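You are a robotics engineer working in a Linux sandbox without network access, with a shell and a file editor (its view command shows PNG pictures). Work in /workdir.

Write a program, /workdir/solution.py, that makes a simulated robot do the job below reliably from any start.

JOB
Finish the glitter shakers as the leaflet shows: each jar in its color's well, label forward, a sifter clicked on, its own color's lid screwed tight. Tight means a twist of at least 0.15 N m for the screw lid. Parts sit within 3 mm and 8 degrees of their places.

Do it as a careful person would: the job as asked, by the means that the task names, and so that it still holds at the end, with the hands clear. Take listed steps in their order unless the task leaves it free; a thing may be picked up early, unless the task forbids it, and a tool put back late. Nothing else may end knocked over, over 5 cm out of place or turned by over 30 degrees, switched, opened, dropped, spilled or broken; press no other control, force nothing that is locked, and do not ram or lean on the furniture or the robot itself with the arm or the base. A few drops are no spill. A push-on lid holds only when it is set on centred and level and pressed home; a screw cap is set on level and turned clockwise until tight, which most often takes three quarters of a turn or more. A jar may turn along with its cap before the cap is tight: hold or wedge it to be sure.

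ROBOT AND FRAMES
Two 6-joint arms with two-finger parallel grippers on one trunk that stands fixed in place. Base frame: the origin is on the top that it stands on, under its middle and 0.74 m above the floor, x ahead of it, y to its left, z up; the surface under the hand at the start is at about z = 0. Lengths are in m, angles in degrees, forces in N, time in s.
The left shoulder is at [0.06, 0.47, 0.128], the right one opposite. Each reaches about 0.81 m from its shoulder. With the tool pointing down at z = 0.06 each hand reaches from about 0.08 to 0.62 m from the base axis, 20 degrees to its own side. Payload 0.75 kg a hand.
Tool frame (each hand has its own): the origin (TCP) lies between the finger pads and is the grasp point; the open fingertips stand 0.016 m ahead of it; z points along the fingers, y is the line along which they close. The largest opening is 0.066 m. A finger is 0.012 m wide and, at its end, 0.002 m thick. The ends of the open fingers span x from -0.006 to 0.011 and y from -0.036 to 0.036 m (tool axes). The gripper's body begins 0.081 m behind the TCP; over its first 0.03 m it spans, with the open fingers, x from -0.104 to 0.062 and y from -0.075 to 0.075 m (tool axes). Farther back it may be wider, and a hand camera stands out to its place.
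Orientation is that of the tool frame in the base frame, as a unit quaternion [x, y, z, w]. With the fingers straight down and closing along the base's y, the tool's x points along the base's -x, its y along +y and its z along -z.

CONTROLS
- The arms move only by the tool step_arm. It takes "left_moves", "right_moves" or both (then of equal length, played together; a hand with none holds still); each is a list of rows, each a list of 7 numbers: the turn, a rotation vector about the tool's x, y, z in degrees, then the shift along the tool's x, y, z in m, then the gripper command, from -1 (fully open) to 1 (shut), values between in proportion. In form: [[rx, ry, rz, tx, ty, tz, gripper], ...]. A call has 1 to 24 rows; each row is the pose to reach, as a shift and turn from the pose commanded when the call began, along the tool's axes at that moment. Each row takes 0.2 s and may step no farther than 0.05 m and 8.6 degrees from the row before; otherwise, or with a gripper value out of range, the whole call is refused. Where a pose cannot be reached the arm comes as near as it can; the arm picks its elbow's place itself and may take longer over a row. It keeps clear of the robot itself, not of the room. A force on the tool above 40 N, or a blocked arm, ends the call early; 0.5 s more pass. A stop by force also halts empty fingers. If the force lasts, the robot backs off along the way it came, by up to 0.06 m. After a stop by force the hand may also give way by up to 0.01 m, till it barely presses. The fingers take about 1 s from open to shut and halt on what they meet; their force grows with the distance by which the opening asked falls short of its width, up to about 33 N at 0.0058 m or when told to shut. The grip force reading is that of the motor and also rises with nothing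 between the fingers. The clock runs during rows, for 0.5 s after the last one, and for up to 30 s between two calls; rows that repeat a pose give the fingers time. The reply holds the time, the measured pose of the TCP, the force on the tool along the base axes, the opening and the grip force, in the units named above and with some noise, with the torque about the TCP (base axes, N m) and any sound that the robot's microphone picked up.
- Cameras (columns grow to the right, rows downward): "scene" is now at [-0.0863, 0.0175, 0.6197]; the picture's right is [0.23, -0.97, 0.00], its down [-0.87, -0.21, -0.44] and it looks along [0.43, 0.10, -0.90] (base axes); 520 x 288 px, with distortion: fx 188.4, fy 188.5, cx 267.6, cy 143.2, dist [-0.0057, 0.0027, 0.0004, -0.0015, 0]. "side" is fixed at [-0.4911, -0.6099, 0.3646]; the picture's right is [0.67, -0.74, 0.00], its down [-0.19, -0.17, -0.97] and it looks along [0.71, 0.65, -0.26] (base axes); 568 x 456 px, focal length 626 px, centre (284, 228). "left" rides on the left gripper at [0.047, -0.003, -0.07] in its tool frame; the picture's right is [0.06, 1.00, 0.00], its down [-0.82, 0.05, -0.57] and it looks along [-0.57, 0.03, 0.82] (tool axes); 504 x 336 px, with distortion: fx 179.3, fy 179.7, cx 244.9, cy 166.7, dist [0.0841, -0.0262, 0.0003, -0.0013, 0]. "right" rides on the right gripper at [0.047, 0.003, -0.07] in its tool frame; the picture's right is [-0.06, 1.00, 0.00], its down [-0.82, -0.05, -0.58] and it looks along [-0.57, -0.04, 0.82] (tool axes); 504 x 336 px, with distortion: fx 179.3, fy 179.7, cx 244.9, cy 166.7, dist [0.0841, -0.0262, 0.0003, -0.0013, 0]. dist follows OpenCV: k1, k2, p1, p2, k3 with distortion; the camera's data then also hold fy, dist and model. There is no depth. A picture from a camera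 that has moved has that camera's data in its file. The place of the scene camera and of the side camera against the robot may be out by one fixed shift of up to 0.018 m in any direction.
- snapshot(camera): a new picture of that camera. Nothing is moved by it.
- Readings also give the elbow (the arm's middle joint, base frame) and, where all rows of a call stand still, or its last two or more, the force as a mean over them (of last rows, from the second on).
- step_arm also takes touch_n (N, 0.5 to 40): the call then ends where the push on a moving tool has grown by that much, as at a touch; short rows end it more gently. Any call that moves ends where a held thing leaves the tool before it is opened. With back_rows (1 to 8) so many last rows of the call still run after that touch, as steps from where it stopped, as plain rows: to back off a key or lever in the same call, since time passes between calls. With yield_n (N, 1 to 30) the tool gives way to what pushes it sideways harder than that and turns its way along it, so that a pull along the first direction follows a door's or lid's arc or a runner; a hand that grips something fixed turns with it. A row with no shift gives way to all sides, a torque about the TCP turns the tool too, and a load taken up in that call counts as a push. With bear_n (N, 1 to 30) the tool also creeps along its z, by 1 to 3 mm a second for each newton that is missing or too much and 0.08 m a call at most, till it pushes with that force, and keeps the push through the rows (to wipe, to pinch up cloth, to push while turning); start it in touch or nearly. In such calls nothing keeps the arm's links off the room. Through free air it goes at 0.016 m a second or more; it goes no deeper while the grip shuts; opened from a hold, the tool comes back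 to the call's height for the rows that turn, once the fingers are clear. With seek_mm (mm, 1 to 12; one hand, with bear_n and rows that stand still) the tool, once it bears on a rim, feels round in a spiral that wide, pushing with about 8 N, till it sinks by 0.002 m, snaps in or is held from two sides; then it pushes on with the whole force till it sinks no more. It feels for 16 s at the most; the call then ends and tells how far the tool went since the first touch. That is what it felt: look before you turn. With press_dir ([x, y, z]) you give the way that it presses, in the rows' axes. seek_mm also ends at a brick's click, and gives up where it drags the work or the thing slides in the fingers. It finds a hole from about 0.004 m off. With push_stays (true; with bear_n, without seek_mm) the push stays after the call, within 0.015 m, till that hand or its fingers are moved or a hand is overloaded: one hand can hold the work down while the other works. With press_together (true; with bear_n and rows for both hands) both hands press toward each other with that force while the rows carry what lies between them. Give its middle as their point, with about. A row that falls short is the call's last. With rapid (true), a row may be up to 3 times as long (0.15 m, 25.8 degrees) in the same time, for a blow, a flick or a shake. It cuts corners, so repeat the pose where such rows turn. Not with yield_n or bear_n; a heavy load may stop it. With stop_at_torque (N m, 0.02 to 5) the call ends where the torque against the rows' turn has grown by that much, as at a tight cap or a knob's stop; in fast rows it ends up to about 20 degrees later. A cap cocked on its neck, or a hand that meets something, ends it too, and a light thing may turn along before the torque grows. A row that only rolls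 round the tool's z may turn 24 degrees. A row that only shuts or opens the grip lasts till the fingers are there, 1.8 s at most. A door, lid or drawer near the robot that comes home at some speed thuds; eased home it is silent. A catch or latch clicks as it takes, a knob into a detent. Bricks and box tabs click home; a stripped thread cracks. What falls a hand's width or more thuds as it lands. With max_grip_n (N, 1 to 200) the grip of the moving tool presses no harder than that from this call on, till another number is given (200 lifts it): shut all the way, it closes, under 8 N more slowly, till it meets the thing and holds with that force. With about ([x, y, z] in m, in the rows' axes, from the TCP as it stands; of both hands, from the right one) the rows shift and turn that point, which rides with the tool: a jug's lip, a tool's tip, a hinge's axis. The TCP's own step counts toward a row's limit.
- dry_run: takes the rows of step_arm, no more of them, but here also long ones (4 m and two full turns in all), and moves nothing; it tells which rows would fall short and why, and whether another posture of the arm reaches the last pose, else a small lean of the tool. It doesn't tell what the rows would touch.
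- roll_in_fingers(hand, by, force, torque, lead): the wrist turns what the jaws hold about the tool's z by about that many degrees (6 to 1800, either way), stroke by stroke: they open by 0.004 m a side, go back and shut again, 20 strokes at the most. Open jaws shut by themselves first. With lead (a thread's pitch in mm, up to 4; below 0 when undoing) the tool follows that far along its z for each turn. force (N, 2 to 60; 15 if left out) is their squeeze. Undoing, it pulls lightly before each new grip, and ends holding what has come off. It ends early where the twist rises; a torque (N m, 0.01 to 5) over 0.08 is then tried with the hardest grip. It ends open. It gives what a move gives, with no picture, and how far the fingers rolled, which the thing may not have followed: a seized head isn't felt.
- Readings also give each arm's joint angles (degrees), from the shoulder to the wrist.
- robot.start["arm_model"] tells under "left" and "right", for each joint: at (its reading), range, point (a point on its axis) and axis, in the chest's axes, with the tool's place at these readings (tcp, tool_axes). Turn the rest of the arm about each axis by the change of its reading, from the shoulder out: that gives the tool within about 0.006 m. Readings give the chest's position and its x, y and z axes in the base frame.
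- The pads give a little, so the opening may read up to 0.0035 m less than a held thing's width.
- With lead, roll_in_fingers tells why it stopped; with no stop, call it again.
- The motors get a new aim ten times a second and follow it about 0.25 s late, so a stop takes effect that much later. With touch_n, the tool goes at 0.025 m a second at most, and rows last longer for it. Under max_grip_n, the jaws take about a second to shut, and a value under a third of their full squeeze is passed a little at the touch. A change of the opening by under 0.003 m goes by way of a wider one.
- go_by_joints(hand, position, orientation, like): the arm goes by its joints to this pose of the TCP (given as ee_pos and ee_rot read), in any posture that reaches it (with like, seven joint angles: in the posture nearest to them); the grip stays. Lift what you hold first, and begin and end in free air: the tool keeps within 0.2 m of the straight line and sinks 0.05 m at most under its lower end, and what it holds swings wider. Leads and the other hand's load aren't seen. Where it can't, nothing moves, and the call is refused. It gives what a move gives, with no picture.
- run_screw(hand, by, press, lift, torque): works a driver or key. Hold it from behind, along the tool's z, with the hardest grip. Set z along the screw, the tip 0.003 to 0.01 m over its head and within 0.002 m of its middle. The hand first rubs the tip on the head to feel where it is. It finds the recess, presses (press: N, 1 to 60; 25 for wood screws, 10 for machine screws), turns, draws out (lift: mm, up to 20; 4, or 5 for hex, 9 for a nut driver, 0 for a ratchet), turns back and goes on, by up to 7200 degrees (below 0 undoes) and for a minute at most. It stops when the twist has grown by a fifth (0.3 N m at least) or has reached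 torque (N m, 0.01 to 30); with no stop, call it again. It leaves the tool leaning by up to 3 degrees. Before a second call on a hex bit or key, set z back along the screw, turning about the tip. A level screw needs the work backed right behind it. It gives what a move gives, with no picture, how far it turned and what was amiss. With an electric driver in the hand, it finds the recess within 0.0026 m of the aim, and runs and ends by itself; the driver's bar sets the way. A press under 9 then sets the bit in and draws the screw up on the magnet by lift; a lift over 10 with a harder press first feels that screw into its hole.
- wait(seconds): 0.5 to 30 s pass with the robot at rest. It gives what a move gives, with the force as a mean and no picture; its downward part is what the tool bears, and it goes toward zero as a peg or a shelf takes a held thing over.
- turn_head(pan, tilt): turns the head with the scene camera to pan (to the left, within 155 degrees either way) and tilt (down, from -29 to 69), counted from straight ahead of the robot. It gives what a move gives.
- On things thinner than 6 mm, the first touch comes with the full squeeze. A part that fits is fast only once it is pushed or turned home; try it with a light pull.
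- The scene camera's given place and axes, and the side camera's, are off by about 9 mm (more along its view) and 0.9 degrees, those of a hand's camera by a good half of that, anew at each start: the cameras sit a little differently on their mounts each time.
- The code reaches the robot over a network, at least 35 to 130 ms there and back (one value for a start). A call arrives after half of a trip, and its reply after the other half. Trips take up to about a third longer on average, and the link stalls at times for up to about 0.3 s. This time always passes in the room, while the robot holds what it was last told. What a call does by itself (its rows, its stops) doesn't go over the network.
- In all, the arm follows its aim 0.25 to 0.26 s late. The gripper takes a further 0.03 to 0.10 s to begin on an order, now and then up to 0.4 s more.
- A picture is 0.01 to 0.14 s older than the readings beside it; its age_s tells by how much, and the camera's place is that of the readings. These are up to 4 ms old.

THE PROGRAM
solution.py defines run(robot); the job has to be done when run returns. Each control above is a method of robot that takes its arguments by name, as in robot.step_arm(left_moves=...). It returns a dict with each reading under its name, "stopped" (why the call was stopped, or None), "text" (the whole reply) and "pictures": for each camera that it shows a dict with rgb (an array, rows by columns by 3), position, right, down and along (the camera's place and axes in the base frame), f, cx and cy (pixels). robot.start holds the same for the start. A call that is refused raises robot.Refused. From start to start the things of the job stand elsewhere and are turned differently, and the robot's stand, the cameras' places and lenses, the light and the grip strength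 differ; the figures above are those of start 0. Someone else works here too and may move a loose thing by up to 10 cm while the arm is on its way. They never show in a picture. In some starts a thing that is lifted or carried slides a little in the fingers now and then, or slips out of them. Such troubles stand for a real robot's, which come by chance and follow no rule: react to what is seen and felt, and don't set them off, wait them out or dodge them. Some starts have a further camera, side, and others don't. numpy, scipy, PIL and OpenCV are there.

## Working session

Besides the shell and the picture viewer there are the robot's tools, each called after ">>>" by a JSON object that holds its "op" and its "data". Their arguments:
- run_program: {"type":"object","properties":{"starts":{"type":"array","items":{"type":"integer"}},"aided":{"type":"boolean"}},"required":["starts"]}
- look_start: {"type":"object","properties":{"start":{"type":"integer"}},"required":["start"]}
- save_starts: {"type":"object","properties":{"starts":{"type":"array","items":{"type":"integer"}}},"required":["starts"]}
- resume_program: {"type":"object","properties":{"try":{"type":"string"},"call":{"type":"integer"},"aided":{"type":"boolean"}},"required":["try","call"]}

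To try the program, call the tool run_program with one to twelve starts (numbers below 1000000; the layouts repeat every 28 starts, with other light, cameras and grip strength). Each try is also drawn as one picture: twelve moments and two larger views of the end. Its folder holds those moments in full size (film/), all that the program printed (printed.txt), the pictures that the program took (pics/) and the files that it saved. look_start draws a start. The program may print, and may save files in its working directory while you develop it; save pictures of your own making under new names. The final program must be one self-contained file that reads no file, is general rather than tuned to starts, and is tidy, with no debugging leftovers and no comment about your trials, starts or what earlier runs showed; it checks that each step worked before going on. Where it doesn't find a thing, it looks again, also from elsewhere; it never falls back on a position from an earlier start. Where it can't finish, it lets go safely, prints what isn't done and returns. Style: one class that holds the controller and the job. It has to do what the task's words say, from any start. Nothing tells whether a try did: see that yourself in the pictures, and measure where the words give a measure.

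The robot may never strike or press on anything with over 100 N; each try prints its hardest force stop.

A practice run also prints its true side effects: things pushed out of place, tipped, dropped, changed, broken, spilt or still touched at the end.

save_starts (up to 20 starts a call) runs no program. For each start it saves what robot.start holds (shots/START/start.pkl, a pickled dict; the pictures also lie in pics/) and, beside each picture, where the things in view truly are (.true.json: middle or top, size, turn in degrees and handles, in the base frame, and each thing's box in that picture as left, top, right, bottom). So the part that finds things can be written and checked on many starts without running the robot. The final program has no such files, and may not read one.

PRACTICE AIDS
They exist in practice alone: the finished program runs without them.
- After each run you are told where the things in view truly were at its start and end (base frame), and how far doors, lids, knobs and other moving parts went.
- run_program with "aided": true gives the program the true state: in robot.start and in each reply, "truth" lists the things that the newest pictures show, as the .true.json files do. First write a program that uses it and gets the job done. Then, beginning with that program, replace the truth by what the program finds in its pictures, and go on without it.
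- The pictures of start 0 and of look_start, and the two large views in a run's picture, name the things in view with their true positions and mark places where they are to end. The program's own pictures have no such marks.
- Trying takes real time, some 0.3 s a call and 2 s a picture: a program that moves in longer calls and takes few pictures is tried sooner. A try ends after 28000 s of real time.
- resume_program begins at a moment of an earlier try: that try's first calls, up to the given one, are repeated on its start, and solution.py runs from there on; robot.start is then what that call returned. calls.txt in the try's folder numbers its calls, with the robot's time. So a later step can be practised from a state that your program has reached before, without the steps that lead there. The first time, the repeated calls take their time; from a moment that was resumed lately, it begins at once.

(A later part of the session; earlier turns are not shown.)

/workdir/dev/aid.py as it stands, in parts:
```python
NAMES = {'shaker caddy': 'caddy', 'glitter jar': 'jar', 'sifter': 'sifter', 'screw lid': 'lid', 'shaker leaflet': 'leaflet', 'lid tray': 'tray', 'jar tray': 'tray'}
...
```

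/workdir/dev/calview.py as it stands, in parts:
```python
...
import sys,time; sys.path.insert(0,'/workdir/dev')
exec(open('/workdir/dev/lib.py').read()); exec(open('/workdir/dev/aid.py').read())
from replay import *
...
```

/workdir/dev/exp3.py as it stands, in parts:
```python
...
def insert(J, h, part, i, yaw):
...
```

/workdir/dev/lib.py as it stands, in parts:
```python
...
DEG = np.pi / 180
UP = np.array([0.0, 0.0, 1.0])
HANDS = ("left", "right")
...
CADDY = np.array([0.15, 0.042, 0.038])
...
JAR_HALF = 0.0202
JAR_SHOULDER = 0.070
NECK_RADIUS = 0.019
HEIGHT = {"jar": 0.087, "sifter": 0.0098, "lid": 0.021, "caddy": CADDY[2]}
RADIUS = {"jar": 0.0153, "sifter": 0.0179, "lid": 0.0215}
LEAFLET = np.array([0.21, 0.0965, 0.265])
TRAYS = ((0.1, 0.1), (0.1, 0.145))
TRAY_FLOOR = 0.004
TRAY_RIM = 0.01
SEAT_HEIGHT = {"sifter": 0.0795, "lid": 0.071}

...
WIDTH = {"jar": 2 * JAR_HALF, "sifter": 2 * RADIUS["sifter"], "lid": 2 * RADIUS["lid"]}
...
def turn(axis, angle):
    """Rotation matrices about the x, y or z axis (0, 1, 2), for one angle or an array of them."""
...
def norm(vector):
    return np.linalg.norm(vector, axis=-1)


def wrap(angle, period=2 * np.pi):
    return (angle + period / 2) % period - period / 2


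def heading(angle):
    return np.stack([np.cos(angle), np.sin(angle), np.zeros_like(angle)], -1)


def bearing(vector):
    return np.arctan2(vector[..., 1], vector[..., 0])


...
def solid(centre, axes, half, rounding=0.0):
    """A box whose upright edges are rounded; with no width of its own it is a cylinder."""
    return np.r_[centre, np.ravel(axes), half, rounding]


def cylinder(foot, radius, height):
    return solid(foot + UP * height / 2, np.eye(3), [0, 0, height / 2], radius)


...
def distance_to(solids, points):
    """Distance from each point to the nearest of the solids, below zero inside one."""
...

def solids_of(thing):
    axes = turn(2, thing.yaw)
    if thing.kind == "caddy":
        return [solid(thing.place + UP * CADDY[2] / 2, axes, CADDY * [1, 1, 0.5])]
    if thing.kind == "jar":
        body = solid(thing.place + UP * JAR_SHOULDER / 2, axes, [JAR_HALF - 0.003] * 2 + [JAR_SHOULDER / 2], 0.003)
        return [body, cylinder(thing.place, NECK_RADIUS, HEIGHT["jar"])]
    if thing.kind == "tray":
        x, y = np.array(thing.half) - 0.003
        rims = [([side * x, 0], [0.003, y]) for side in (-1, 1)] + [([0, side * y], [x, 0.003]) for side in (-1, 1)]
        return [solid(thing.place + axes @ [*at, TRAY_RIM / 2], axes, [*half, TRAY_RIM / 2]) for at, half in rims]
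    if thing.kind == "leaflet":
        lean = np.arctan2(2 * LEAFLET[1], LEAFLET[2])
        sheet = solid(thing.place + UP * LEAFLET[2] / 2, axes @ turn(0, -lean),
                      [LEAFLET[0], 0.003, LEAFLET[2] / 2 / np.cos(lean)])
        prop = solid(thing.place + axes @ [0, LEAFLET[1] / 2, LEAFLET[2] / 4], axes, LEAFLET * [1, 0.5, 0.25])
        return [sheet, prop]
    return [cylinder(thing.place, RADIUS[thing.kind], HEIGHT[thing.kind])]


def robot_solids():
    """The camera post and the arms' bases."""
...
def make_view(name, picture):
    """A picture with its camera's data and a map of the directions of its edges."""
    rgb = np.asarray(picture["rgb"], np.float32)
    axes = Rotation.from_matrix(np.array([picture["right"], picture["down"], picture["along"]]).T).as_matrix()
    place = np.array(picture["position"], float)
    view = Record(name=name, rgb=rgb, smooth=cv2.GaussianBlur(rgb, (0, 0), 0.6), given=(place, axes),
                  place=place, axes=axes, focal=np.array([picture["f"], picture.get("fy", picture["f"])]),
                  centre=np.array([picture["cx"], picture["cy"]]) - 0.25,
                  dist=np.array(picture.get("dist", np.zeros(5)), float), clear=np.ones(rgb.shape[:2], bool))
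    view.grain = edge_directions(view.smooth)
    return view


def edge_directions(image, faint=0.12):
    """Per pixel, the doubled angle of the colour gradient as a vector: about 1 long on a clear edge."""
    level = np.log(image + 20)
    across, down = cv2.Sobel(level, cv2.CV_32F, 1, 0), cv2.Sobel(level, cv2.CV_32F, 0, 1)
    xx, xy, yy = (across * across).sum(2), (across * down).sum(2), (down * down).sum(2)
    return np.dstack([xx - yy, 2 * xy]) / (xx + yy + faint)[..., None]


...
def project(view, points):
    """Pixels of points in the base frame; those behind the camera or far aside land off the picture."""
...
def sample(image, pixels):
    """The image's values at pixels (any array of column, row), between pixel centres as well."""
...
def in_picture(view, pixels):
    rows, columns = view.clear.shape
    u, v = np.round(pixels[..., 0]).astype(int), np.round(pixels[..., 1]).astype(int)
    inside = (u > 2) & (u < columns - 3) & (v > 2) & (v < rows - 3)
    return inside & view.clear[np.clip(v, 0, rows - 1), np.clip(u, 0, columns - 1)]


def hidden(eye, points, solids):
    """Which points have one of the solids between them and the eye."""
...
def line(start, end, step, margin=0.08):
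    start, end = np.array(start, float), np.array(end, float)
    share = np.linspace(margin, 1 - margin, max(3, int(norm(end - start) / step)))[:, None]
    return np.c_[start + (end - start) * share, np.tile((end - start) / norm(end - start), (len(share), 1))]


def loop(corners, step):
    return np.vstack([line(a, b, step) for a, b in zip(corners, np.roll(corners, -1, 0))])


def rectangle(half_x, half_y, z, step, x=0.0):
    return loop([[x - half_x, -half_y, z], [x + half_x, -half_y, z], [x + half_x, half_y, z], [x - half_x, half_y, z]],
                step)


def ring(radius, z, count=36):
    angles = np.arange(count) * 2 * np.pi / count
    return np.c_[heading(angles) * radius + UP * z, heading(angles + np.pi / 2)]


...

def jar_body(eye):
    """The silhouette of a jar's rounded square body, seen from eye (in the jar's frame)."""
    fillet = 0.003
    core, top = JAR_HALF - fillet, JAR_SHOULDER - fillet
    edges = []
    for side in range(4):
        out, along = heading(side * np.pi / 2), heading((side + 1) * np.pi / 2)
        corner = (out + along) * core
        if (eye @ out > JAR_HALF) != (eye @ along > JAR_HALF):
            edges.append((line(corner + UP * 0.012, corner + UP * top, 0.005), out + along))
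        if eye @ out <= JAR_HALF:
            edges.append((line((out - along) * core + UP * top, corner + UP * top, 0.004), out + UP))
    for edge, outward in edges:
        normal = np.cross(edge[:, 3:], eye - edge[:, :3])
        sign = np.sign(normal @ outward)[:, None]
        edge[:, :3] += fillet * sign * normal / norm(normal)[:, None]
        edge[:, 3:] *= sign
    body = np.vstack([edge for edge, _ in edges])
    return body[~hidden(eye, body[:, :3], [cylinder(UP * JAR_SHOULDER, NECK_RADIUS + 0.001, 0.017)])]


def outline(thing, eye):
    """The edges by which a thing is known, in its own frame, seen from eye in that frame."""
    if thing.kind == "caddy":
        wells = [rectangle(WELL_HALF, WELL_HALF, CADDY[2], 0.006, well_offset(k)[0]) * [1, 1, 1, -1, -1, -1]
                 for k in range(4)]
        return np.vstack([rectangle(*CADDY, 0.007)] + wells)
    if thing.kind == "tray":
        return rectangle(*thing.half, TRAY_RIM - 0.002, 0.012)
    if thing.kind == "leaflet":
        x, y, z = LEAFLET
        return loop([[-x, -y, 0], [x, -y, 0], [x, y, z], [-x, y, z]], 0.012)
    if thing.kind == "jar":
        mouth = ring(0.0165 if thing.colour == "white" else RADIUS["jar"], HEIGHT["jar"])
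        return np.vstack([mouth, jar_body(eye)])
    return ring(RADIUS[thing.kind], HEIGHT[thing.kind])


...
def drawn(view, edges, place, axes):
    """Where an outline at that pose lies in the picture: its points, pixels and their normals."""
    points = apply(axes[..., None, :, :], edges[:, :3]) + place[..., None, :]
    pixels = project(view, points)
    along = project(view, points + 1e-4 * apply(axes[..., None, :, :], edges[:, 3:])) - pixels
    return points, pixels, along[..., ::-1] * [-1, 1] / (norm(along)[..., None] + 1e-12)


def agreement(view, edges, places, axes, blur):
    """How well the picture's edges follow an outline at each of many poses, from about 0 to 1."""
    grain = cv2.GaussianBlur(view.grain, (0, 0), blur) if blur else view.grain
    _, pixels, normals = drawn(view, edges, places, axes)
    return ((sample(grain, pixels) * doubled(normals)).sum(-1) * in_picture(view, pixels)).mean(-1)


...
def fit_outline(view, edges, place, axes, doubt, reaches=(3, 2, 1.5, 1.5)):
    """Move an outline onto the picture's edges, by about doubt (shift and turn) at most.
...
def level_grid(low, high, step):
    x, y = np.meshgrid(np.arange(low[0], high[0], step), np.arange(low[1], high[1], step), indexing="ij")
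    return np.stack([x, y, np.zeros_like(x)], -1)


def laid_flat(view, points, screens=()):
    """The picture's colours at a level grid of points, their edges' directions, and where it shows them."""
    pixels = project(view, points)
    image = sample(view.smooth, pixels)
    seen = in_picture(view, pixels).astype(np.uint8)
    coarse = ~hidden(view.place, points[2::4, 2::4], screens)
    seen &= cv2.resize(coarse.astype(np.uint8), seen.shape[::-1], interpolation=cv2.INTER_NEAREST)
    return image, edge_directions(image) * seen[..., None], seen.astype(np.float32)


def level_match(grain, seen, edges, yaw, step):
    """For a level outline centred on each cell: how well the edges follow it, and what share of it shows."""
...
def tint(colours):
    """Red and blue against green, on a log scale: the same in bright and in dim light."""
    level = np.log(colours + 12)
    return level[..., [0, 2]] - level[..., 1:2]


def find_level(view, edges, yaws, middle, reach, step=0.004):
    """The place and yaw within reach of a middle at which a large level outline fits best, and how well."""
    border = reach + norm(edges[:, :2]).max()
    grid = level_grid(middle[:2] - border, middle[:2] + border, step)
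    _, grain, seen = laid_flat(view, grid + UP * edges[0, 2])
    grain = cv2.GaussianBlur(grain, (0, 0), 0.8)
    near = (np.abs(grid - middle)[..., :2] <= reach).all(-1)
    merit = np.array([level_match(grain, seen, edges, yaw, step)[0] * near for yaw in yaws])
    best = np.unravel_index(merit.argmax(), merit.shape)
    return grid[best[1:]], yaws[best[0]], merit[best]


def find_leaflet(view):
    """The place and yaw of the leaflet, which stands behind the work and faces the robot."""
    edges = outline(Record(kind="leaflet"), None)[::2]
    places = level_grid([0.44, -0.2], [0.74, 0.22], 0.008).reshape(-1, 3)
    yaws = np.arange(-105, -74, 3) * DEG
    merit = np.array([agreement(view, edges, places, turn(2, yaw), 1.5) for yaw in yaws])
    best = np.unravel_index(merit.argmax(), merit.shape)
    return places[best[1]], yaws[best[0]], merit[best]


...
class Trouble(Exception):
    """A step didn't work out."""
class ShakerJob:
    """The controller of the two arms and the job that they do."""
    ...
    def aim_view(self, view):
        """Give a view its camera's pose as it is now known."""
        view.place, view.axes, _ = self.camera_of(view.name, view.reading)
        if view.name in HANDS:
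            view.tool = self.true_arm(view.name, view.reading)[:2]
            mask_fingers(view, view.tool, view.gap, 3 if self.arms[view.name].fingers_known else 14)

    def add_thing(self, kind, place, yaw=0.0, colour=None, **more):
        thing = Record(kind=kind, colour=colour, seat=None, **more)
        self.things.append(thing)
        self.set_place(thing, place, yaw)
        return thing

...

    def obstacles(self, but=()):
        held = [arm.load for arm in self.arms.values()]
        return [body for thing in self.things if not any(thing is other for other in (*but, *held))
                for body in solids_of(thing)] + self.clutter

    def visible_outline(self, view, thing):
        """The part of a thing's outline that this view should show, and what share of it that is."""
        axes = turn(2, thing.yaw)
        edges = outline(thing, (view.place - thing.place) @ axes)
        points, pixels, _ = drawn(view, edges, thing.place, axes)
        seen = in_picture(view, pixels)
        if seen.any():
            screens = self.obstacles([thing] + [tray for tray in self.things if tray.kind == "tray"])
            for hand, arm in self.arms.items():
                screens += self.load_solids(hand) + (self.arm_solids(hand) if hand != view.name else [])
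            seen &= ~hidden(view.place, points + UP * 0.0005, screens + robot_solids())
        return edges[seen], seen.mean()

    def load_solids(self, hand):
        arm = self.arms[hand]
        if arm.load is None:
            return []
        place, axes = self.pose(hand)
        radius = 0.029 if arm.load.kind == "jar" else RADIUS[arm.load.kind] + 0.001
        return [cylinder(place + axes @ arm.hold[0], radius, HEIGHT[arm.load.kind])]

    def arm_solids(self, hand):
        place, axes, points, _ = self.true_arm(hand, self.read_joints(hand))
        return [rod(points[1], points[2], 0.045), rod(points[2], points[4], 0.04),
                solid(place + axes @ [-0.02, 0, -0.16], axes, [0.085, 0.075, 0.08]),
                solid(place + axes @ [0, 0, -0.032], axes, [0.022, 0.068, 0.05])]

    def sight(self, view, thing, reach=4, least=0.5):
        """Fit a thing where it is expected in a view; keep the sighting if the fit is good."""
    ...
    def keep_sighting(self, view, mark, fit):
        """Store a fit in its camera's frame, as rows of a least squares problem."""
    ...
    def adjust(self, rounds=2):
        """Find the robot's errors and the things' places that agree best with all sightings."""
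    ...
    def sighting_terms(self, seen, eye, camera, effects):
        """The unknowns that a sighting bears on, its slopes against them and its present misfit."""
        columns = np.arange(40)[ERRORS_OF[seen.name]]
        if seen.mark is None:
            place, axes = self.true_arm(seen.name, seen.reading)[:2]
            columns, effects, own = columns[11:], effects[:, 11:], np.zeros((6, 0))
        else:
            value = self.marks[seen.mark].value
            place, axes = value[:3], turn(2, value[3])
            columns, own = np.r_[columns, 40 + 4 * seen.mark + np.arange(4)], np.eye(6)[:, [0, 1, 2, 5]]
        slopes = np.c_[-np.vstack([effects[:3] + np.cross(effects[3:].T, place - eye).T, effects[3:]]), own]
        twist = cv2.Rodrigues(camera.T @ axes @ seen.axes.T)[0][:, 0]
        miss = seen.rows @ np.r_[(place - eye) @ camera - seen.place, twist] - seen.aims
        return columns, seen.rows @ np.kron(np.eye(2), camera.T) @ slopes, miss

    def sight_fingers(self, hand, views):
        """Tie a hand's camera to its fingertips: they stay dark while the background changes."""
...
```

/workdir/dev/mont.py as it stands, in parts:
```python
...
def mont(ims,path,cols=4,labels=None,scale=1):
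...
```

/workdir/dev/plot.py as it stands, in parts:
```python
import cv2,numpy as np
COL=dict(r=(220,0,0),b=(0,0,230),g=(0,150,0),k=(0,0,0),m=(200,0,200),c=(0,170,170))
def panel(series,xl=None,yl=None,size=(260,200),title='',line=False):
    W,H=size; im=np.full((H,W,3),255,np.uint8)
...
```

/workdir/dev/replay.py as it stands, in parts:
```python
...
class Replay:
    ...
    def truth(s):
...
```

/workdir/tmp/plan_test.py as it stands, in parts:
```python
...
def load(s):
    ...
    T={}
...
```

View /workdir/tmp/a.png

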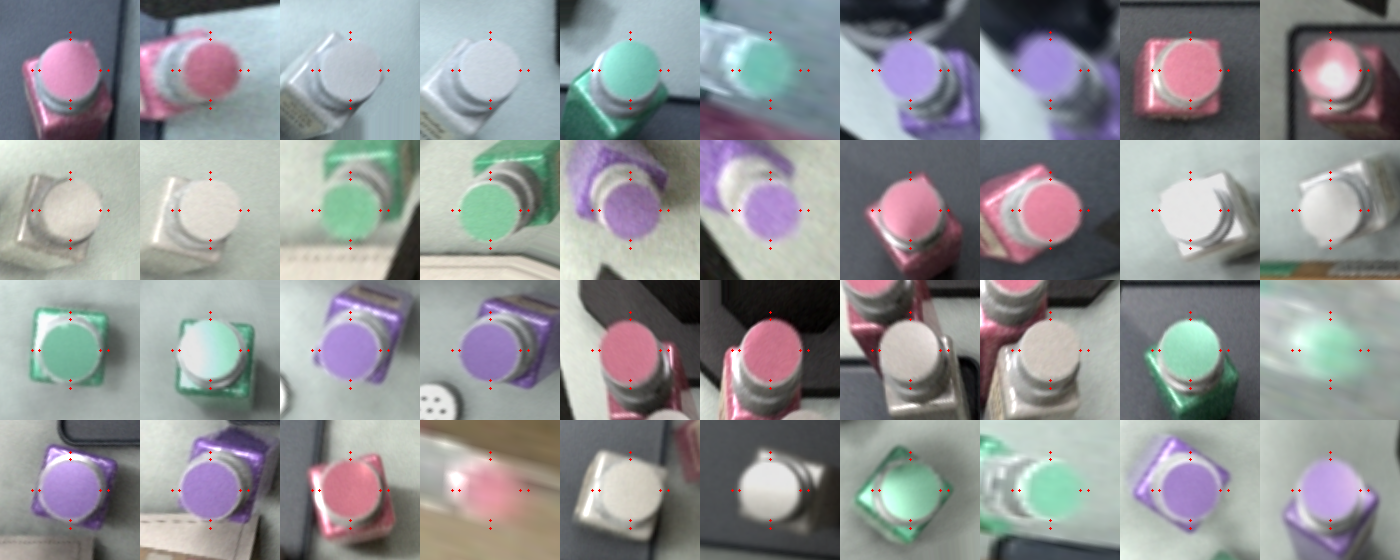

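```bash
cd /workdir && python3 - <<'E'
import re
p='parts/p2_vision.py'; s=open(p).read()
s=s.replace('''        return rectangle(*thing.half, TRAY_RIM - 0.002, 0.012)
''','''        edges = rectangle(*thing.half, TRAY_RIM - 0.0005, 0.012)
        edges[np.cross(eye - edges[:, :3], edges[:, 3:])[:, 2] > 0, 2] = 0.003
        return edges
''')
s=s.replace('''        x, y, z = LEAFLET
        return loop([[-x, -y, 0], [x, -y, 0], [x, y, z], [-x, y, z]], 0.012)
''','''        foot, top = SHEET
        return loop([foot * [-1, 1, 1], foot, top, top * [-1, 1, 1]], 0.012)
''')
s=s.replace('''        mouth = ring(0.0165 if thing.colour == "white" else RADIUS["jar"], HEIGHT["jar"])
        return np.vstack([mouth, jar_body(eye)])''','''        return np.vstack([ring(RADIUS["jar"], HEIGHT["jar"]), jar_body(eye)])''')
open(p,'w').write(s)
p='parts/p0_head.py'; s=open(p).read()
s=s.replace('LEAFLET = np.array([0.21, 0.0965, 0.265])','SHEET = np.array([[0.21, -0.094, 0.003], [0.21, 0.05, 0.265]])')
s=s.replace('"jar": 0.0153','"jar": 0.0155')
open(p,'w').write(s)
p='parts/p1_geom.py'; s=open(p).read()
a=s.index('        lean = np.arctan2(2 * LEAFLET[1]'); b=s.index('    return [cylinder(thing.place, RADIUS[thing.kind]')
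s=s[:a]+'''        (half, front, _), rise = SHEET[0], SHEET[1] - SHEET[0]
        sheet = solid(thing.place + axes @ (SHEET.mean(0) * [0, 1, 1]), axes @ turn(0, -np.arctan2(*rise[1:])),
                      [half, 0.003, norm(rise) / 2])
        return [sheet, solid(thing.place, axes, [half, -front, 0.003]),
                solid(thing.place + axes @ [0, 0.05, 0.1], axes, [half, 0.045, 0.1])]
'''+s[b:]
open(p,'w').write(s)
p='parts/p3_find.py'; s=open(p).read()
s=s.replace('''def find_leaflet(view):''','''def ring_maps(views, grid, kind, screens):
    """How well the views together show the round top of that kind of part over each cell of a grid."""
    step = grid[1, 0, 0] - grid[0, 0, 0]
    total, weights = np.zeros((2,) + grid.shape[:2])
    for view in views:
        tops = grid + UP * (HEIGHT[kind] + TRAY_FLOOR / 2)
        weight = sharpness(view, tops)
        if not weight.any():
            continue
        window = tuple(slice(near.min(), near.max() + 5) for near in np.nonzero(weight))
        _, grain, seen = laid_flat(view, tops[window], screens)
        match, share = level_match(grain, seen, ring(RADIUS[kind], 0, 72), 0, step)
        weight = weight[window] * (share > 0.5)
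        total[window] += weight * cv2.dilate(match, np.ones((3, 3)))
        weights[window] += weight * share
    return total / (weights + 0.15)


def sharpness(view, points):
    """How much a view counts at these points of the table: 1 from close above, 0 from far or aslant."""
    away = norm(points - view.place)
    size = away / view.focal[0] * np.sqrt(away / np.maximum(view.place[2] - points[..., 2], 0.01))
    return np.clip(0.002 / size, 0, 1) ** 3 * (size < (0.0035 if view.name in HANDS else 0.006))


def find_leaflet(view):''')
open(p,'w').write(s)
p='dev/aid.py'; s=open(p).read()
open(p,'w').write(s)
E
cat > parts/p45_survey.py <<'E'

    # -- Finding the things --------------------------------------------------------------------

    def find_furniture(self, view):
        """Find the caddy, the trays and the leaflet in a picture of the head camera."""
        middle, reach = np.array([0.3, 0, 0]), np.array([0.3, 0.6])
        for kind, half in (("caddy", None), ("tray", TRAYS[1]), ("tray", TRAYS[0])):
            edges = outline(Record(kind=kind, half=half), UP)
            place, yaw, merit = find_level(view, edges, np.arange(0, 180, 3) * DEG, middle, reach, self.footprints())
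            if merit > 0.4:
                thing = self.add_thing(kind, place, yaw, half=half)
                self.sight(view, thing)
                self.caddy = self.caddy or thing
            elif kind == "caddy":
                raise Trouble("the caddy isn't to be seen")
        self.add_thing("leaflet", *find_leaflet(view)[:2])

    def footprints(self):
        return [solid(thing.place, turn(2, thing.yaw), [*(CADDY[:2] if thing.half is None else thing.half), 0.02])
                for thing in self.things if thing.kind in ("caddy", "tray")]

    def calibrate(self, hand, views):
        """Learn an arm's errors from its views of the caddy and the trays, the best views first."""
        pairs = [(self.visible_outline(view, thing)[1] * sharpness(view, thing.place), view, thing)
                 for view in views for thing in self.things if thing.kind in ("caddy", "tray")]
        found = 0
        for _, view, thing in sorted(pairs, key=lambda pair: -pair[0])[:10]:
            self.aim_view(view)
            edges = outline(thing, UP)
            place, yaw, _ = find_level(view, edges, thing.yaw + np.arange(-12, 13, 2) * DEG, thing.place,
                                       0.03 if found else 0.07)
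            edges = self.visible_outline(view, Record(**{**vars(thing), "place": place, "yaw": yaw}), thing)[0]
            if len(edges) < 25:
                continue
            fit = fit_outline(view, edges, place, turn(2, yaw), [0.01] * 3 + [3 * DEG] * 3, (8, 6, 4, 3, 2, 1.5, 1.5))
            if fit.share > 0.7:
                self.keep_sighting(view, thing.mark, fit)
                self.adjust(4)
                found += 1
        for view in views:
            self.aim_view(view)
        self.sight_fingers(hand, views)
        self.adjust()
        return found
E
python3 - <<'E'
p='/workdir/parts/p3_find.py'; s=open(p).read()
s=s.replace('def find_level(view, edges, yaws, middle, reach, step=0.004):','def find_level(view, edges, yaws, middle, reach, taken=(), step=0.004):')
s=s.replace('near = (np.abs(grid - middle)[..., :2] <= reach).all(-1)','near = (np.abs(grid - middle)[..., :2] <= reach).all(-1) & (distance_to(taken, grid) > 0.05)')
open(p,'w').write(s)
p='/workdir/parts/p4_core.py'; s=open(p).read()
s=s.replace('def visible_outline(self, view, thing):','def visible_outline(self, view, thing, original=None):')
s=s.replace('self.obstacles([thing] + [tray','self.obstacles([thing, original] + [tray')
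s=s.replace('''    def add_thing(self, kind, place, yaw=0.0, colour=None, **more):
        thing = Record(kind=kind, colour=colour, seat=None, **more)''','''    def add_thing(self, kind, place, yaw=0.0, colour=None, half=None):
        thing = Record(kind=kind, colour=colour, seat=None, half=half)''')
open(p,'w').write(s)
E
mv parts/p45_survey.py parts/p4s_survey.py; python3 dev/build.py && cat > tmp/det.py <<'E'
import sys,time; sys.path.insert(0,'/workdir/dev')
exec(open('/workdir/dev/lib.py').read()); exec(open('/workdir/dev/aid.py').read())
from replay import *
from mont import mont
np.set_printoptions(precision=2, suppress=True, linewidth=200)
for s in map(int,sys.argv[1:]):
    R=Replay(f'009_start{s}'); J=ShakerJob(R); V=R.views(J,59); T=R.truth(); t0=time.process_time()
    J.find_furniture(V[0]); n=[J.calibrate(h,[v for v in V if v.name==h]) for h in HANDS]
    for v in V: J.aim_view(v)
    t1=time.process_time()
    e=[np.round((t.place-min([x for x in T if NAMES.get(x['name'])==t.kind],key=lambda x:norm(x['centre']-t.place))['centre'])[:2]*1000).astype(int).tolist() for t in J.things]
    grid=level_grid([-.1,-.62],[.72,.66],.002); M={k:ring_maps(V,grid,k,J.obstacles([t for t in J.things if t.kind=='tray'])+robot_solids()) for k in RADIUS}
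    print(s,n,[a.fingers_known for a in J.arms.values()],e,'%.1f %.1f s'%(t1-t0,time.process_time()-t1))
    for k,m in M.items():
        P=[np.array(x['centre']) for x in T if NAMES.get(x['name'])==k]; allp=[np.array(x['centre']) for x in T if NAMES.get(x['name']) in RADIUS]
        d=lambda p:norm((grid-p)[...,:2])
        far=np.min([d(p) for p in allp],0)>.03; own=np.min([d(p) for p in P],0)>.03
        print('   ',k,np.array([m[d(p)<.008].max() for p in P]),'other part %.2f'%m[own].max(),'nothing %.2f'%m[far].max(),grid[far][m[far].argmax()][:2])
E
python3 tmp/det.py 28 30 31 32 33 35 > tmp/o1.txt & python3 tmp/det.py 37 39 44 48 52 55 > tmp/o2.txt; wait; cat tmp/o1.txt tmp/o2.txt
```

```text
28 [9, 9] [True, True] [[1, 0], [3, 1], [2, 1], [6, -2]] 6.2 6.5 s
    jar [0.7  0.58 0.7  0.67] other part 0.64 nothing 0.64 [ 0.31 -0.37]
    sifter [0.64 0.89 0.96 0.96] other part 0.61 nothing 0.61 [0.22 0.16]
    lid [0.63 0.96 0.78 0.93] other part 0.58 nothing 0.58 [0.22 0.16]
30 [9, 10] [True, True] [[0, 3], [2, 3], [-2, 4], [-12, 3]] 6.0 6.7 s
    jar [0.77 0.64 0.61 0.6 ] other part 0.70 nothing 0.70 [ 0.58 -0.29]
    sifter [0.94 0.92 0.96 0.96] other part 0.58 nothing 0.58 [ 0.16 -0.02]
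    lid [0.8  0.9  0.95 0.69] other part 0.61 nothing 0.50 [ 0.16 -0.02]
31 [9, 10] [True, True] [[-1, 1], [-2, 0], [-1, 1], [12, -10]] 6.4 7.0 s
    jar [0.67 0.54 0.67 0.74] other part 0.64 nothing 0.64 [0.3  0.56]
    sifter [0.94 0.86 0.96 0.91] other part 0.52 nothing 0.52 [ 0.36 -0.07]
    lid [0.75 0.77 0.8  0.8 ] other part 0.60 nothing 0.46 [ 0.35 -0.08]
32 [10, 10] [True, True] [[5, 3], [5, 1], [5, 3], [4, 14]] 6.7 6.9 s
    jar [0.66 0.7  0.6  0.7 ] other part 0.62 nothing 0.62 [ 0.46 -0.15]
    sifter [0.99 0.95 0.84 0.87] other part 0.58 nothing 0.58 [ 0.19 -0.02]
    lid [0.96 0.91 0.77 0.95] other part 0.68 nothing 0.53 [ 0.19 -0.01]
33 [9, 9] [True, True] [[3, 4], [4, 4], [1, 6], [-10, -2]] 6.7 7.0 s
    jar [0.74 0.7  0.64 0.66] other part 0.46 nothing 0.46 [0.6  0.25]
    sifter [0.86 0.87 0.91 0.91] other part 0.58 nothing 0.58 [ 0.31 -0.08]
    lid [0.96 0.96 0.77 0.99] other part 0.54 nothing 0.54 [0.31 0.2 ]
35 [10, 10] [True, True] [[0, 2], [-2, 2], [3, 2], [-22, 29]] 7.0 6.7 s
    jar [0.73 0.85 0.6  0.81] other part 0.44 nothing 0.44 [ 0.26 -0.36]
    sifter [0.92 0.91 0.97 0.92] other part 0.63 nothing 0.63 [ 0.27 -0.07]
    lid [0.66 0.93 0.76 0.89] other part 0.64 nothing 0.54 [ 0.27 -0.07]
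37 [10, 10] [True, True] [[-4, 1], [0, 1], [-6, 2], [-18, 12]] 6.0 6.5 s
    jar [0.59 0.68 0.77 0.64] other part 0.53 nothing 0.53 [ 0.24 -0.32]
    sifter [0.9  0.97 0.9  0.96] other part 0.49 nothing 0.45 [0.36 0.05]
    lid [0.73 0.93 0.94 0.95] other part 0.66 nothing 0.46 [ 0.04 -0.01]
39 [10, 10] [True, True] [[6, 5], [9, 5], [5, 6], [12, 6]] 6.3 6.7 s
    jar [0.71 0.7  0.6  0.74] other part 0.52 nothing 0.52 [ 0.15 -0.25]
    sifter [0.81 0.95 0.64 0.85] other part 0.55 nothing 0.55 [0.31 0.2 ]
    lid [0.81 0.89 0.79 0.73] other part 0.57 nothing 0.50 [0.36 0.19]
44 [10, 10] [True, True] [[4, -2], [0, -3], [7, -2], [6, 4]] 7.0 7.1 s
    jar [0.71 0.59 0.65 0.63] other part 0.54 nothing 0.54 [ 0.08 -0.24]
    sifter [0.85 0.8  0.97 0.87] other part 0.60 nothing 0.60 [0.31 0.24]
    lid [0.96 0.93 0.78 0.78] other part 0.58 nothing 0.53 [0.31 0.24]
48 [8, 10] [True, True] [[-3, 0], [-2, 0], [-2, 1], [5, 1]] 6.5 7.4 s
    jar [0.78 0.65 0.69 0.68] other part 0.51 nothing 0.51 [ 0.45 -0.15]
    sifter [0.83 0.88 0.91 0.92] other part 0.55 nothing 0.55 [0.32 0.18]
    lid [0.83 0.91 0.95 0.85] other part 0.45 nothing 0.45 [0.32 0.18]
52 [10, 10] [True, True] [[-1, 5], [0, 4], [-3, 5], [-12, 20]] 6.4 7.4 s
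    jar [0.66 0.5  0.71 0.72] other part 0.45 nothing 0.45 [0.   0.02]
    sifter [0.79 0.63 0.86 0.78] other part 0.53 nothing 0.52 [ 0.36 -0.04]
    lid [0.84 0.96 0.79 0.81] other part 0.49 nothing 0.49 [0.35 0.25]
55 [10, 10] [True, True] [[-1, 5], [3, 6], [-6, 6], [-10, 21]] 6.6 7.1 s
    jar [0.8  0.71 0.73 0.63] other part 0.62 nothing 0.62 [ 0.6  -0.24]
    sifter [0.83 0.84 0.95 0.79] other part 0.55 nothing 0.55 [0.28 0.2 ]
    lid [0.96 0.92 0.95 0.72] other part 0.57 nothing 0.51 [0.29 0.2 ]
```

```bash
cd /workdir && python3 - <<'E'
p='parts/p2_vision.py'; s=open(p).read()
a=s.index('def jar_body(eye):'); b=s.index('def outline(thing, eye):')
s=s[:a]+'''def jar_body(eye):
    """The silhouette of a jar's body, a box with rounded edges, seen from eye (in the jar's frame)."""
    fillet, half = 0.003, np.array([JAR_HALF, JAR_HALF, JAR_SHOULDER / 2])
    middle, edges = UP * half[2], []
    for along, first, second in (np.roll(np.eye(3), k, 0) for k in range(3)):
        for a, b in ((first, second), (first, -second), (-first, second), (-first, -second)):
            if ((eye - middle) @ a > half @ first) != ((eye - middle) @ b > half @ second):
                edge = line(middle + (a + b - along) * (half - fillet), middle + (a + b + along) * (half - fillet), 0.005)
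                normal = np.cross(along, eye - edge[:, :3])
                sign = np.sign(normal @ (a + b))[:, None]
                edges.append(np.c_[edge[:, :3] + fillet * sign * normal / norm(normal)[:, None], edge[:, 3:] * sign])
    body = np.vstack(edges)
    return body[~hidden(eye, body[:, :3], [cylinder(UP * JAR_SHOULDER, NECK_RADIUS + 0.001, 0.017)])]


def drum(eye, radius, height):
    """The edges of a cylinder that an eye beside it sees: the near half of each end, and two sides."""
    ends = [ring(radius, 0) * [1, 1, 1, -1, -1, -1], ring(radius, height)]
    edges = [end[(end[:, :2] @ eye[:2] > radius**2) | beyond] for end, beyond in zip(ends, (eye[2] < 0, eye[2] > height))]
    for side in (-1, 1):
        foot = radius * heading(bearing(eye) + side * np.arccos(radius / max(norm(eye[:2]), radius)))
        edges.append(line(*[foot, foot + UP * height][::-side], 0.003))
    return np.vstack(edges)


'''+s[b:]
s=s.replace('''        return np.vstack([ring(RADIUS["jar"], HEIGHT["jar"]), jar_body(eye)])
    return ring(RADIUS[thing.kind], HEIGHT[thing.kind])''','''        mouth = ring(RADIUS["jar"], HEIGHT["jar"])
        return np.vstack([mouth[(mouth[:, :2] @ eye[:2] > 0) | (eye[2] > HEIGHT["jar"])], jar_body(eye)])
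    if thing.tip == ON_SIDE:
        return drum(eye, RADIUS[thing.kind], HEIGHT[thing.kind])
    return ring(RADIUS[thing.kind], HEIGHT[thing.kind]) if eye[2] > 0 else ring(RADIUS[thing.kind], 0)[::-1] * [1, 1, 1, -1, -1, -1]''')
open(p,'w').write(s)
p='parts/p0_head.py'; s=open(p).read()
s=s.replace('SEAT_HEIGHT = {"sifter": 0.0795, "lid": 0.071}','SEAT_HEIGHT = {"sifter": 0.079, "lid": 0.071}\nUPRIGHT, ON_SIDE, UPSIDE_DOWN = 0, 1, 2')
s=s.replace('RADIUS = {','TINTS = np.array([[0.5, 0.2], [0.03, 0.0], [-0.55, -0.2], [0.28, 0.55]])\nRADIUS = {')
open(p,'w').write(s)
p='parts/p1_geom.py'; s=open(p).read()
a=s.index('def solids_of(thing):'); b=s.index('    if thing.kind == "tray":')
s=s[:a]+'''def axes_of(thing):
    """A thing's axes: tipped by quarter turns toward its x, then turned by its yaw."""
    return turn(2, thing.yaw) @ turn(1, thing.tip * np.pi / 2)


def middle_of(thing):
    return thing.place + axes_of(thing)[:, 2] * HEIGHT[thing.kind] / 2


def resting(kind, tip, spot, yaw, colour=None):
    """A part that rests with its middle over that spot."""
    part = Record(kind=kind, tip=tip, yaw=yaw, colour=colour, place=np.zeros(3), seat=None)
    rise = WIDTH[kind] / 2 if tip == ON_SIDE else HEIGHT[kind] / 2
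    part.place = spot + UP * rise - middle_of(part)
    return part


def solids_of(thing):
    axes = axes_of(thing)
    if thing.kind == "caddy":
        return [solid(thing.place + UP * CADDY[2] / 2, axes, CADDY * [1, 1, 0.5])]
    if thing.kind == "jar":
        body = solid(thing.place + axes[:, 2] * JAR_SHOULDER / 2, axes, [JAR_HALF - 0.003] * 2 + [JAR_SHOULDER / 2], 0.003)
        return [body, solid(middle_of(thing), axes, [0, 0, HEIGHT["jar"] / 2], NECK_RADIUS)]
'''+s[b:]
s=s.replace('    return [cylinder(thing.place, RADIUS[thing.kind], HEIGHT[thing.kind])]','    return [solid(middle_of(thing), axes, [0, 0, HEIGHT[thing.kind] / 2], RADIUS[thing.kind])]')
open(p,'w').write(s)

p='parts/p3_find.py'; s=open(p).read()
a=s.index('def ring_maps('); b=s.index('def sharpness(')
s=s[:a]+'''def plan_of(kind, tip):
    """A part's outline from straight above, round its middle, and the yaws at which that differs."""
    if tip != ON_SIDE:
        return ring(RADIUS[kind], HEIGHT[kind], 72), np.zeros(1)
    if kind == "jar":
        middle = (JAR_SHOULDER - HEIGHT[kind]) / 2
        return rectangle(JAR_SHOULDER / 2, JAR_HALF, 1.6 * JAR_HALF, 0.002, middle), np.arange(0, 360, 15) * DEG
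    return rectangle(HEIGHT[kind] / 2, RADIUS[kind], 1.4 * RADIUS[kind], 0.002), np.arange(0, 360, 20) * DEG


def likely_places(views, grid, kind, tip, screens, count):
    """The cells of a grid over which the views together best show such a part, each with a yaw."""
    edges, yaws = plan_of(kind, tip)
    step, tops = grid[1, 0, 0] - grid[0, 0, 0], grid + UP * (edges[0, 2] + TRAY_FLOOR / 2)
    total, weights = np.zeros((2, len(yaws)) + grid.shape[:2], np.float32)
    for view in views:
        sharp = sharpness(view, tops)
        if sharp.any():
            window = tuple(slice(max(near.min() - 4, 0), near.max() + 5) for near in np.nonzero(sharp))
            grain, seen = laid_flat(view, tops[window], screens)
            for k, yaw in enumerate(yaws):
                match, share = level_match(grain, seen, edges, yaw, step)
                weight = sharp[window] * (share > 0.5)
                total[k][window] += weight * cv2.dilate(match, np.ones((3, 3)))
                weights[k][window] += weight * share
    merits = total / (weights + 0.15)
    merit, found = cv2.GaussianBlur(merits.max(0), (0, 0), 1), []
    while len(found) < count and merit.max() > 0.25:
        best = np.unravel_index(merit.argmax(), merit.shape)
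        found.append((grid[best], yaws[merits[:, best[0], best[1]].argmax()]))
        merit[norm(grid - grid[best]) < 0.016] = 0
    return found


'''+s[b:]
s=s.replace('''    """The picture's colours at a level grid of points, their edges' directions, and where it shows them."""''','''    """The directions of the picture's edges at a level grid of points, and which of these it shows."""''')
s=s.replace('    return image, edge_directions(image)','    return edge_directions(image)').replace('    _, grain, seen = laid_flat','    grain, seen = laid_flat')
open(p,'w').write(s)

p='parts/p4_core.py'; s=open(p).read()
a=s.index('    def add_thing('); b=s.index('    def obstacles(')
s=s[:a]+'''    def add_thing(self, kind, place, yaw=0.0, tip=UPRIGHT, colour=None, half=None):
        thing = Record(kind=kind, colour=colour, half=half, seat=None, faces=[], tried=[])
        self.things.append(thing)
        self.set_place(thing, place, yaw, tip)
        return thing

    def set_place(self, thing, place, yaw, tip=UPRIGHT, doubt=0.02):
        """A thing rests somewhere anew: earlier sightings of it go on serving the calibration only."""
        thing.place, thing.yaw, thing.tip = np.array(place, float), yaw, tip
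        thing.mark = len(self.marks)
        height_doubt = 0.0015 if thing.kind in WIDTH else 0.0002
        self.marks.append(Record(guess=np.r_[place, yaw], value=np.r_[place, yaw], tip=tip,
                                 doubt=np.array([doubt, doubt, height_doubt, 0.3])))

'''+s[b:]
a=s.index('    def visible_outline('); b=s.index('    def load_solids(')
s=s[:a]+'''    def screens(self, view, but=()):
        """What may hide a thing in that view."""
        trays = [thing for thing in self.things if thing.kind == "tray"]
        return self.obstacles([*but, *trays]) + robot_solids() + view.screens

    def visible_outline(self, view, thing, but=()):
        """The part of a thing's outline that this view should show, and what share of it that is."""
        axes = axes_of(thing)
        edges = outline(thing, (view.place - thing.place) @ axes)
        points, pixels, _ = drawn(view, edges, thing.place, axes)
        seen = in_picture(view, pixels)
        if seen.any():
            seen &= ~hidden(view.place, points + UP * 0.0005, self.screens(view, [thing, *but]))
        return edges[seen], seen.mean()

'''+s[b:]
s=s.replace('''        self.aim_view(view)
        return view

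    def aim_view''','''        view.screens = [body for hand in HANDS
                        for body in self.load_solids(hand) + (self.arm_solids(hand) if hand != name else [])]
        self.aim_view(view)
        return view

    def aim_view''')
s=s.replace('''        axes = turn(2, thing.yaw)
        place = best_shift''','''        axes = axes_of(thing)
        place = best_shift''')
s=s.replace('''            value = self.marks[seen.mark].value
            place, axes = value[:3], turn(2, value[3])''','''            mark = self.marks[seen.mark]
            place, axes = mark.value[:3], turn(2, mark.value[3]) @ turn(1, mark.tip * np.pi / 2)''')
open(p,'w').write(s)
p='parts/p4s_survey.py'; s=open(p).read()
s=s.replace('"yaw": yaw}), thing)[0]','"yaw": yaw}), [thing])[0]')
s+='''
    def floor_under(self, spot, radius):
        """The spot, at the height on which a part of that radius rests there."""
        trays = [body for thing in self.things if thing.kind == "tray" for body in self.footprints([thing])]
        return np.r_[spot[:2], TRAY_FLOOR * (distance_to(trays, spot * [1, 1, 0] + UP * -0.005) < -0.004)]

    def examine(self, views, kind, tip, spot, yaw):
        """Fit such a part near a spot to all the views at once; it gets a merit, from 0 to 1, and a tint."""
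        views = [view for view in views if sharpness(view, spot + UP * HEIGHT[kind] / 2) > 0
                 and in_picture(view, project(view, spot + UP * HEIGHT[kind] * np.linspace(0, 1, 3)[:, None])).any()]
        spot = self.floor_under(spot, 0)
        square = kind == "jar" and tip == UPRIGHT
        part = None
        for step, turns in ((0.002, np.arange(-45, 45, 9) if square else [-10, 0, 10]), (0.0007, [-4, 0, 4])):
            shifts = step * level_grid([-2, -2], [3, 3], 1).reshape(-1, 3)
            trials = []
            for angle in turns if square or tip == ON_SIDE else [0]:
                trial = resting(kind, tip, spot, yaw + angle * DEG)
                total, weights = np.zeros(len(shifts)), 0.15
                for view in views:
                    edges, share = self.visible_outline(view, trial)
                    if share > 0.35:
                        weight = sharpness(view, middle_of(trial)) * share
                        total += weight * agreement(view, edges, trial.place + shifts, axes_of(trial), 0)
                        weights += weight
                trials.append((total.max() / weights, spot + shifts[total.argmax()], trial.yaw, weights))
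            merit, spot, yaw, weights = max(trials, key=lambda trial: trial[0])
        part = resting(kind, tip, spot, yaw)
        part.merit, part.weight = merit, weights
        part.tint, part.rough = self.look_of(views, part)
        return part

    def look_of(self, views, part):
        """The tint of a part's upper side, and how uneven its brightness is there."""
        top = middle_of(part) + UP * (WIDTH[part.kind] if part.tip == ON_SIDE else HEIGHT[part.kind]) / 2
        points = top + level_grid([-0.0095] * 2, [0.0105] * 2, 0.001)
        looks, weights = [np.zeros(3)], [1e-6]
        for view in views:
            pixels = project(view, points)
            if in_picture(view, pixels).all() and not hidden(view.place, top + UP * 0.002, self.screens(view, [part])):
                colours = sample(view.smooth, pixels)
                level = np.log(colours.mean(-1) + 12)
                rough = np.std(level - cv2.GaussianBlur(level, (0, 0), 3))
                looks.append(np.r_[np.median(tint(colours), (0, 1)) - view.cast, rough])
                weights.append(sharpness(view, top) * (0.3 if colours.max(-1).mean() > 245 else 1))
        look = np.average(looks, 0, weights)
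        return look[:2], look[2]
'''
s=s.replace('''    def footprints(self):
        return [solid(thing.place, turn(2, thing.yaw), [*(CADDY[:2] if thing.half is None else thing.half), 0.02])
                for thing in self.things if thing.kind in ("caddy", "tray")]
''','''    def footprints(self, things=None):
        return [solid(thing.place, turn(2, thing.yaw), [*(CADDY[:2] if thing.half is None else thing.half), 0.02])
                for thing in things or self.things if thing.kind in ("caddy", "tray")]
''')
open(p,'w').write(s)
p='parts/p2_vision.py'; s=open(p).read()
s=s.replace('''    view.grain = edge_directions(view.smooth)
''','''    view.grain = edge_directions(view.smooth)
    colours = view.smooth[::4, ::4].reshape(-1, 3)
    view.cast = np.median(tint(colours[colours.min(1) > np.percentile(colours.min(1), 70)]), 0)
''')
open(p,'w').write(s)
E
sed -i 's/th = J.add_thing(k, \[\*t\[.centre.\]\[:2\], t\[.foot_top_z.\]\[0\]\], t\[.yaw.\] \* DEG)/&/' dev/aid.py
python3 dev/build.py && cat > tmp/det.py <<'E'
import sys,time; sys.path.insert(0,'/workdir/dev')
exec(open('/workdir/dev/lib.py').read()); exec(open('/workdir/dev/aid.py').read())
from replay import *
from mont import mont
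np.set_printoptions(precision=2, suppress=True, linewidth=200)
out=[]
for s in map(int,sys.argv[1:]):
    R=Replay(f'009_start{s}'); J=ShakerJob(R); V=R.views(J,59); T=R.truth(); t0=time.process_time()
    J.find_furniture(V[0]); n=[J.calibrate(h,[v for v in V if v.name==h]) for h in HANDS]
    for v in V: J.aim_view(v)
    t1=time.process_time()
    grid=level_grid([-.1,-.62],[.72,.66],.002)
    for k in RADIUS:
        for spot,yaw in likely_places(V,grid,k,0,J.screens(V[0]),10):
            c=J.examine(V,k,0,spot,yaw)
            t=min([x for x in T if NAMES.get(x['name']) in RADIUS],key=lambda x:norm((x['centre']-c.place)[:2])); d=norm((t['centre']-c.place)[:2])
            true=d<.012 and NAMES[t['name']]==k
            out.append((s,k,true,c.merit,c.weight,*c.tint,c.rough,d,wrap(c.yaw-t['yaw']*DEG,np.pi/2)/DEG,float(distance_to(J.obstacles([x for x in J.things if x.kind=='tray'])+robot_solids(),c.place+UP*.004))))
    print(s,'%.1f'%(time.process_time()-t1),end=' ')
pickle.dump(out,open(f'tmp/det{sys.argv[1]}.pkl','wb'))
E
python3 tmp/det.py 28 30 31 32 33 35 & python3 tmp/det.py 37 39 44 48 52 55; wait; cat > tmp/det2.py <<'E'
import sys,pickle; sys.path.insert(0,'dev')
from plot import *; from mont import mont
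O=pickle.load(open('tmp/det28.pkl','rb'))+pickle.load(open('tmp/det37.pkl','rb')); ims=[]
for k in('jar','sifter','lid'):
    X=np.array([o[2:] for o in O if o[1]==k],float); X=X[X[:,-1]>.012]; t=X[:,0]>0; print(k,t.sum(),'yaw err',np.abs(X[t,7]).max() if k=='jar' else '')
    for a,b,xl,yl,n in((1,2,(0,1),(0,6),'merit/weight'),(3,4,(-1,1),(-.6,1),'tint'),(1,5,(0,1),(0,.2),'merit/rough')):
        ims.append(panel([(X[~t,a],X[~t,b],'b'),(X[t,a],X[t,b],'r')],xl,yl,(400,260),k+' '+n))
mont(ims,'tmp/a.png',3)
E
python3 tmp/det2.py
```

```text
28 11.6 30 12.2 31 11.6 32 11.7 33 12.7 35 12.5 37 11.9 39 11.6 44 12.3 48 12.3 52 13.0 55 12.1 jar 48 yaw err 4.999999999999995
sifter 48 yaw err 
lid 47 yaw err 
```

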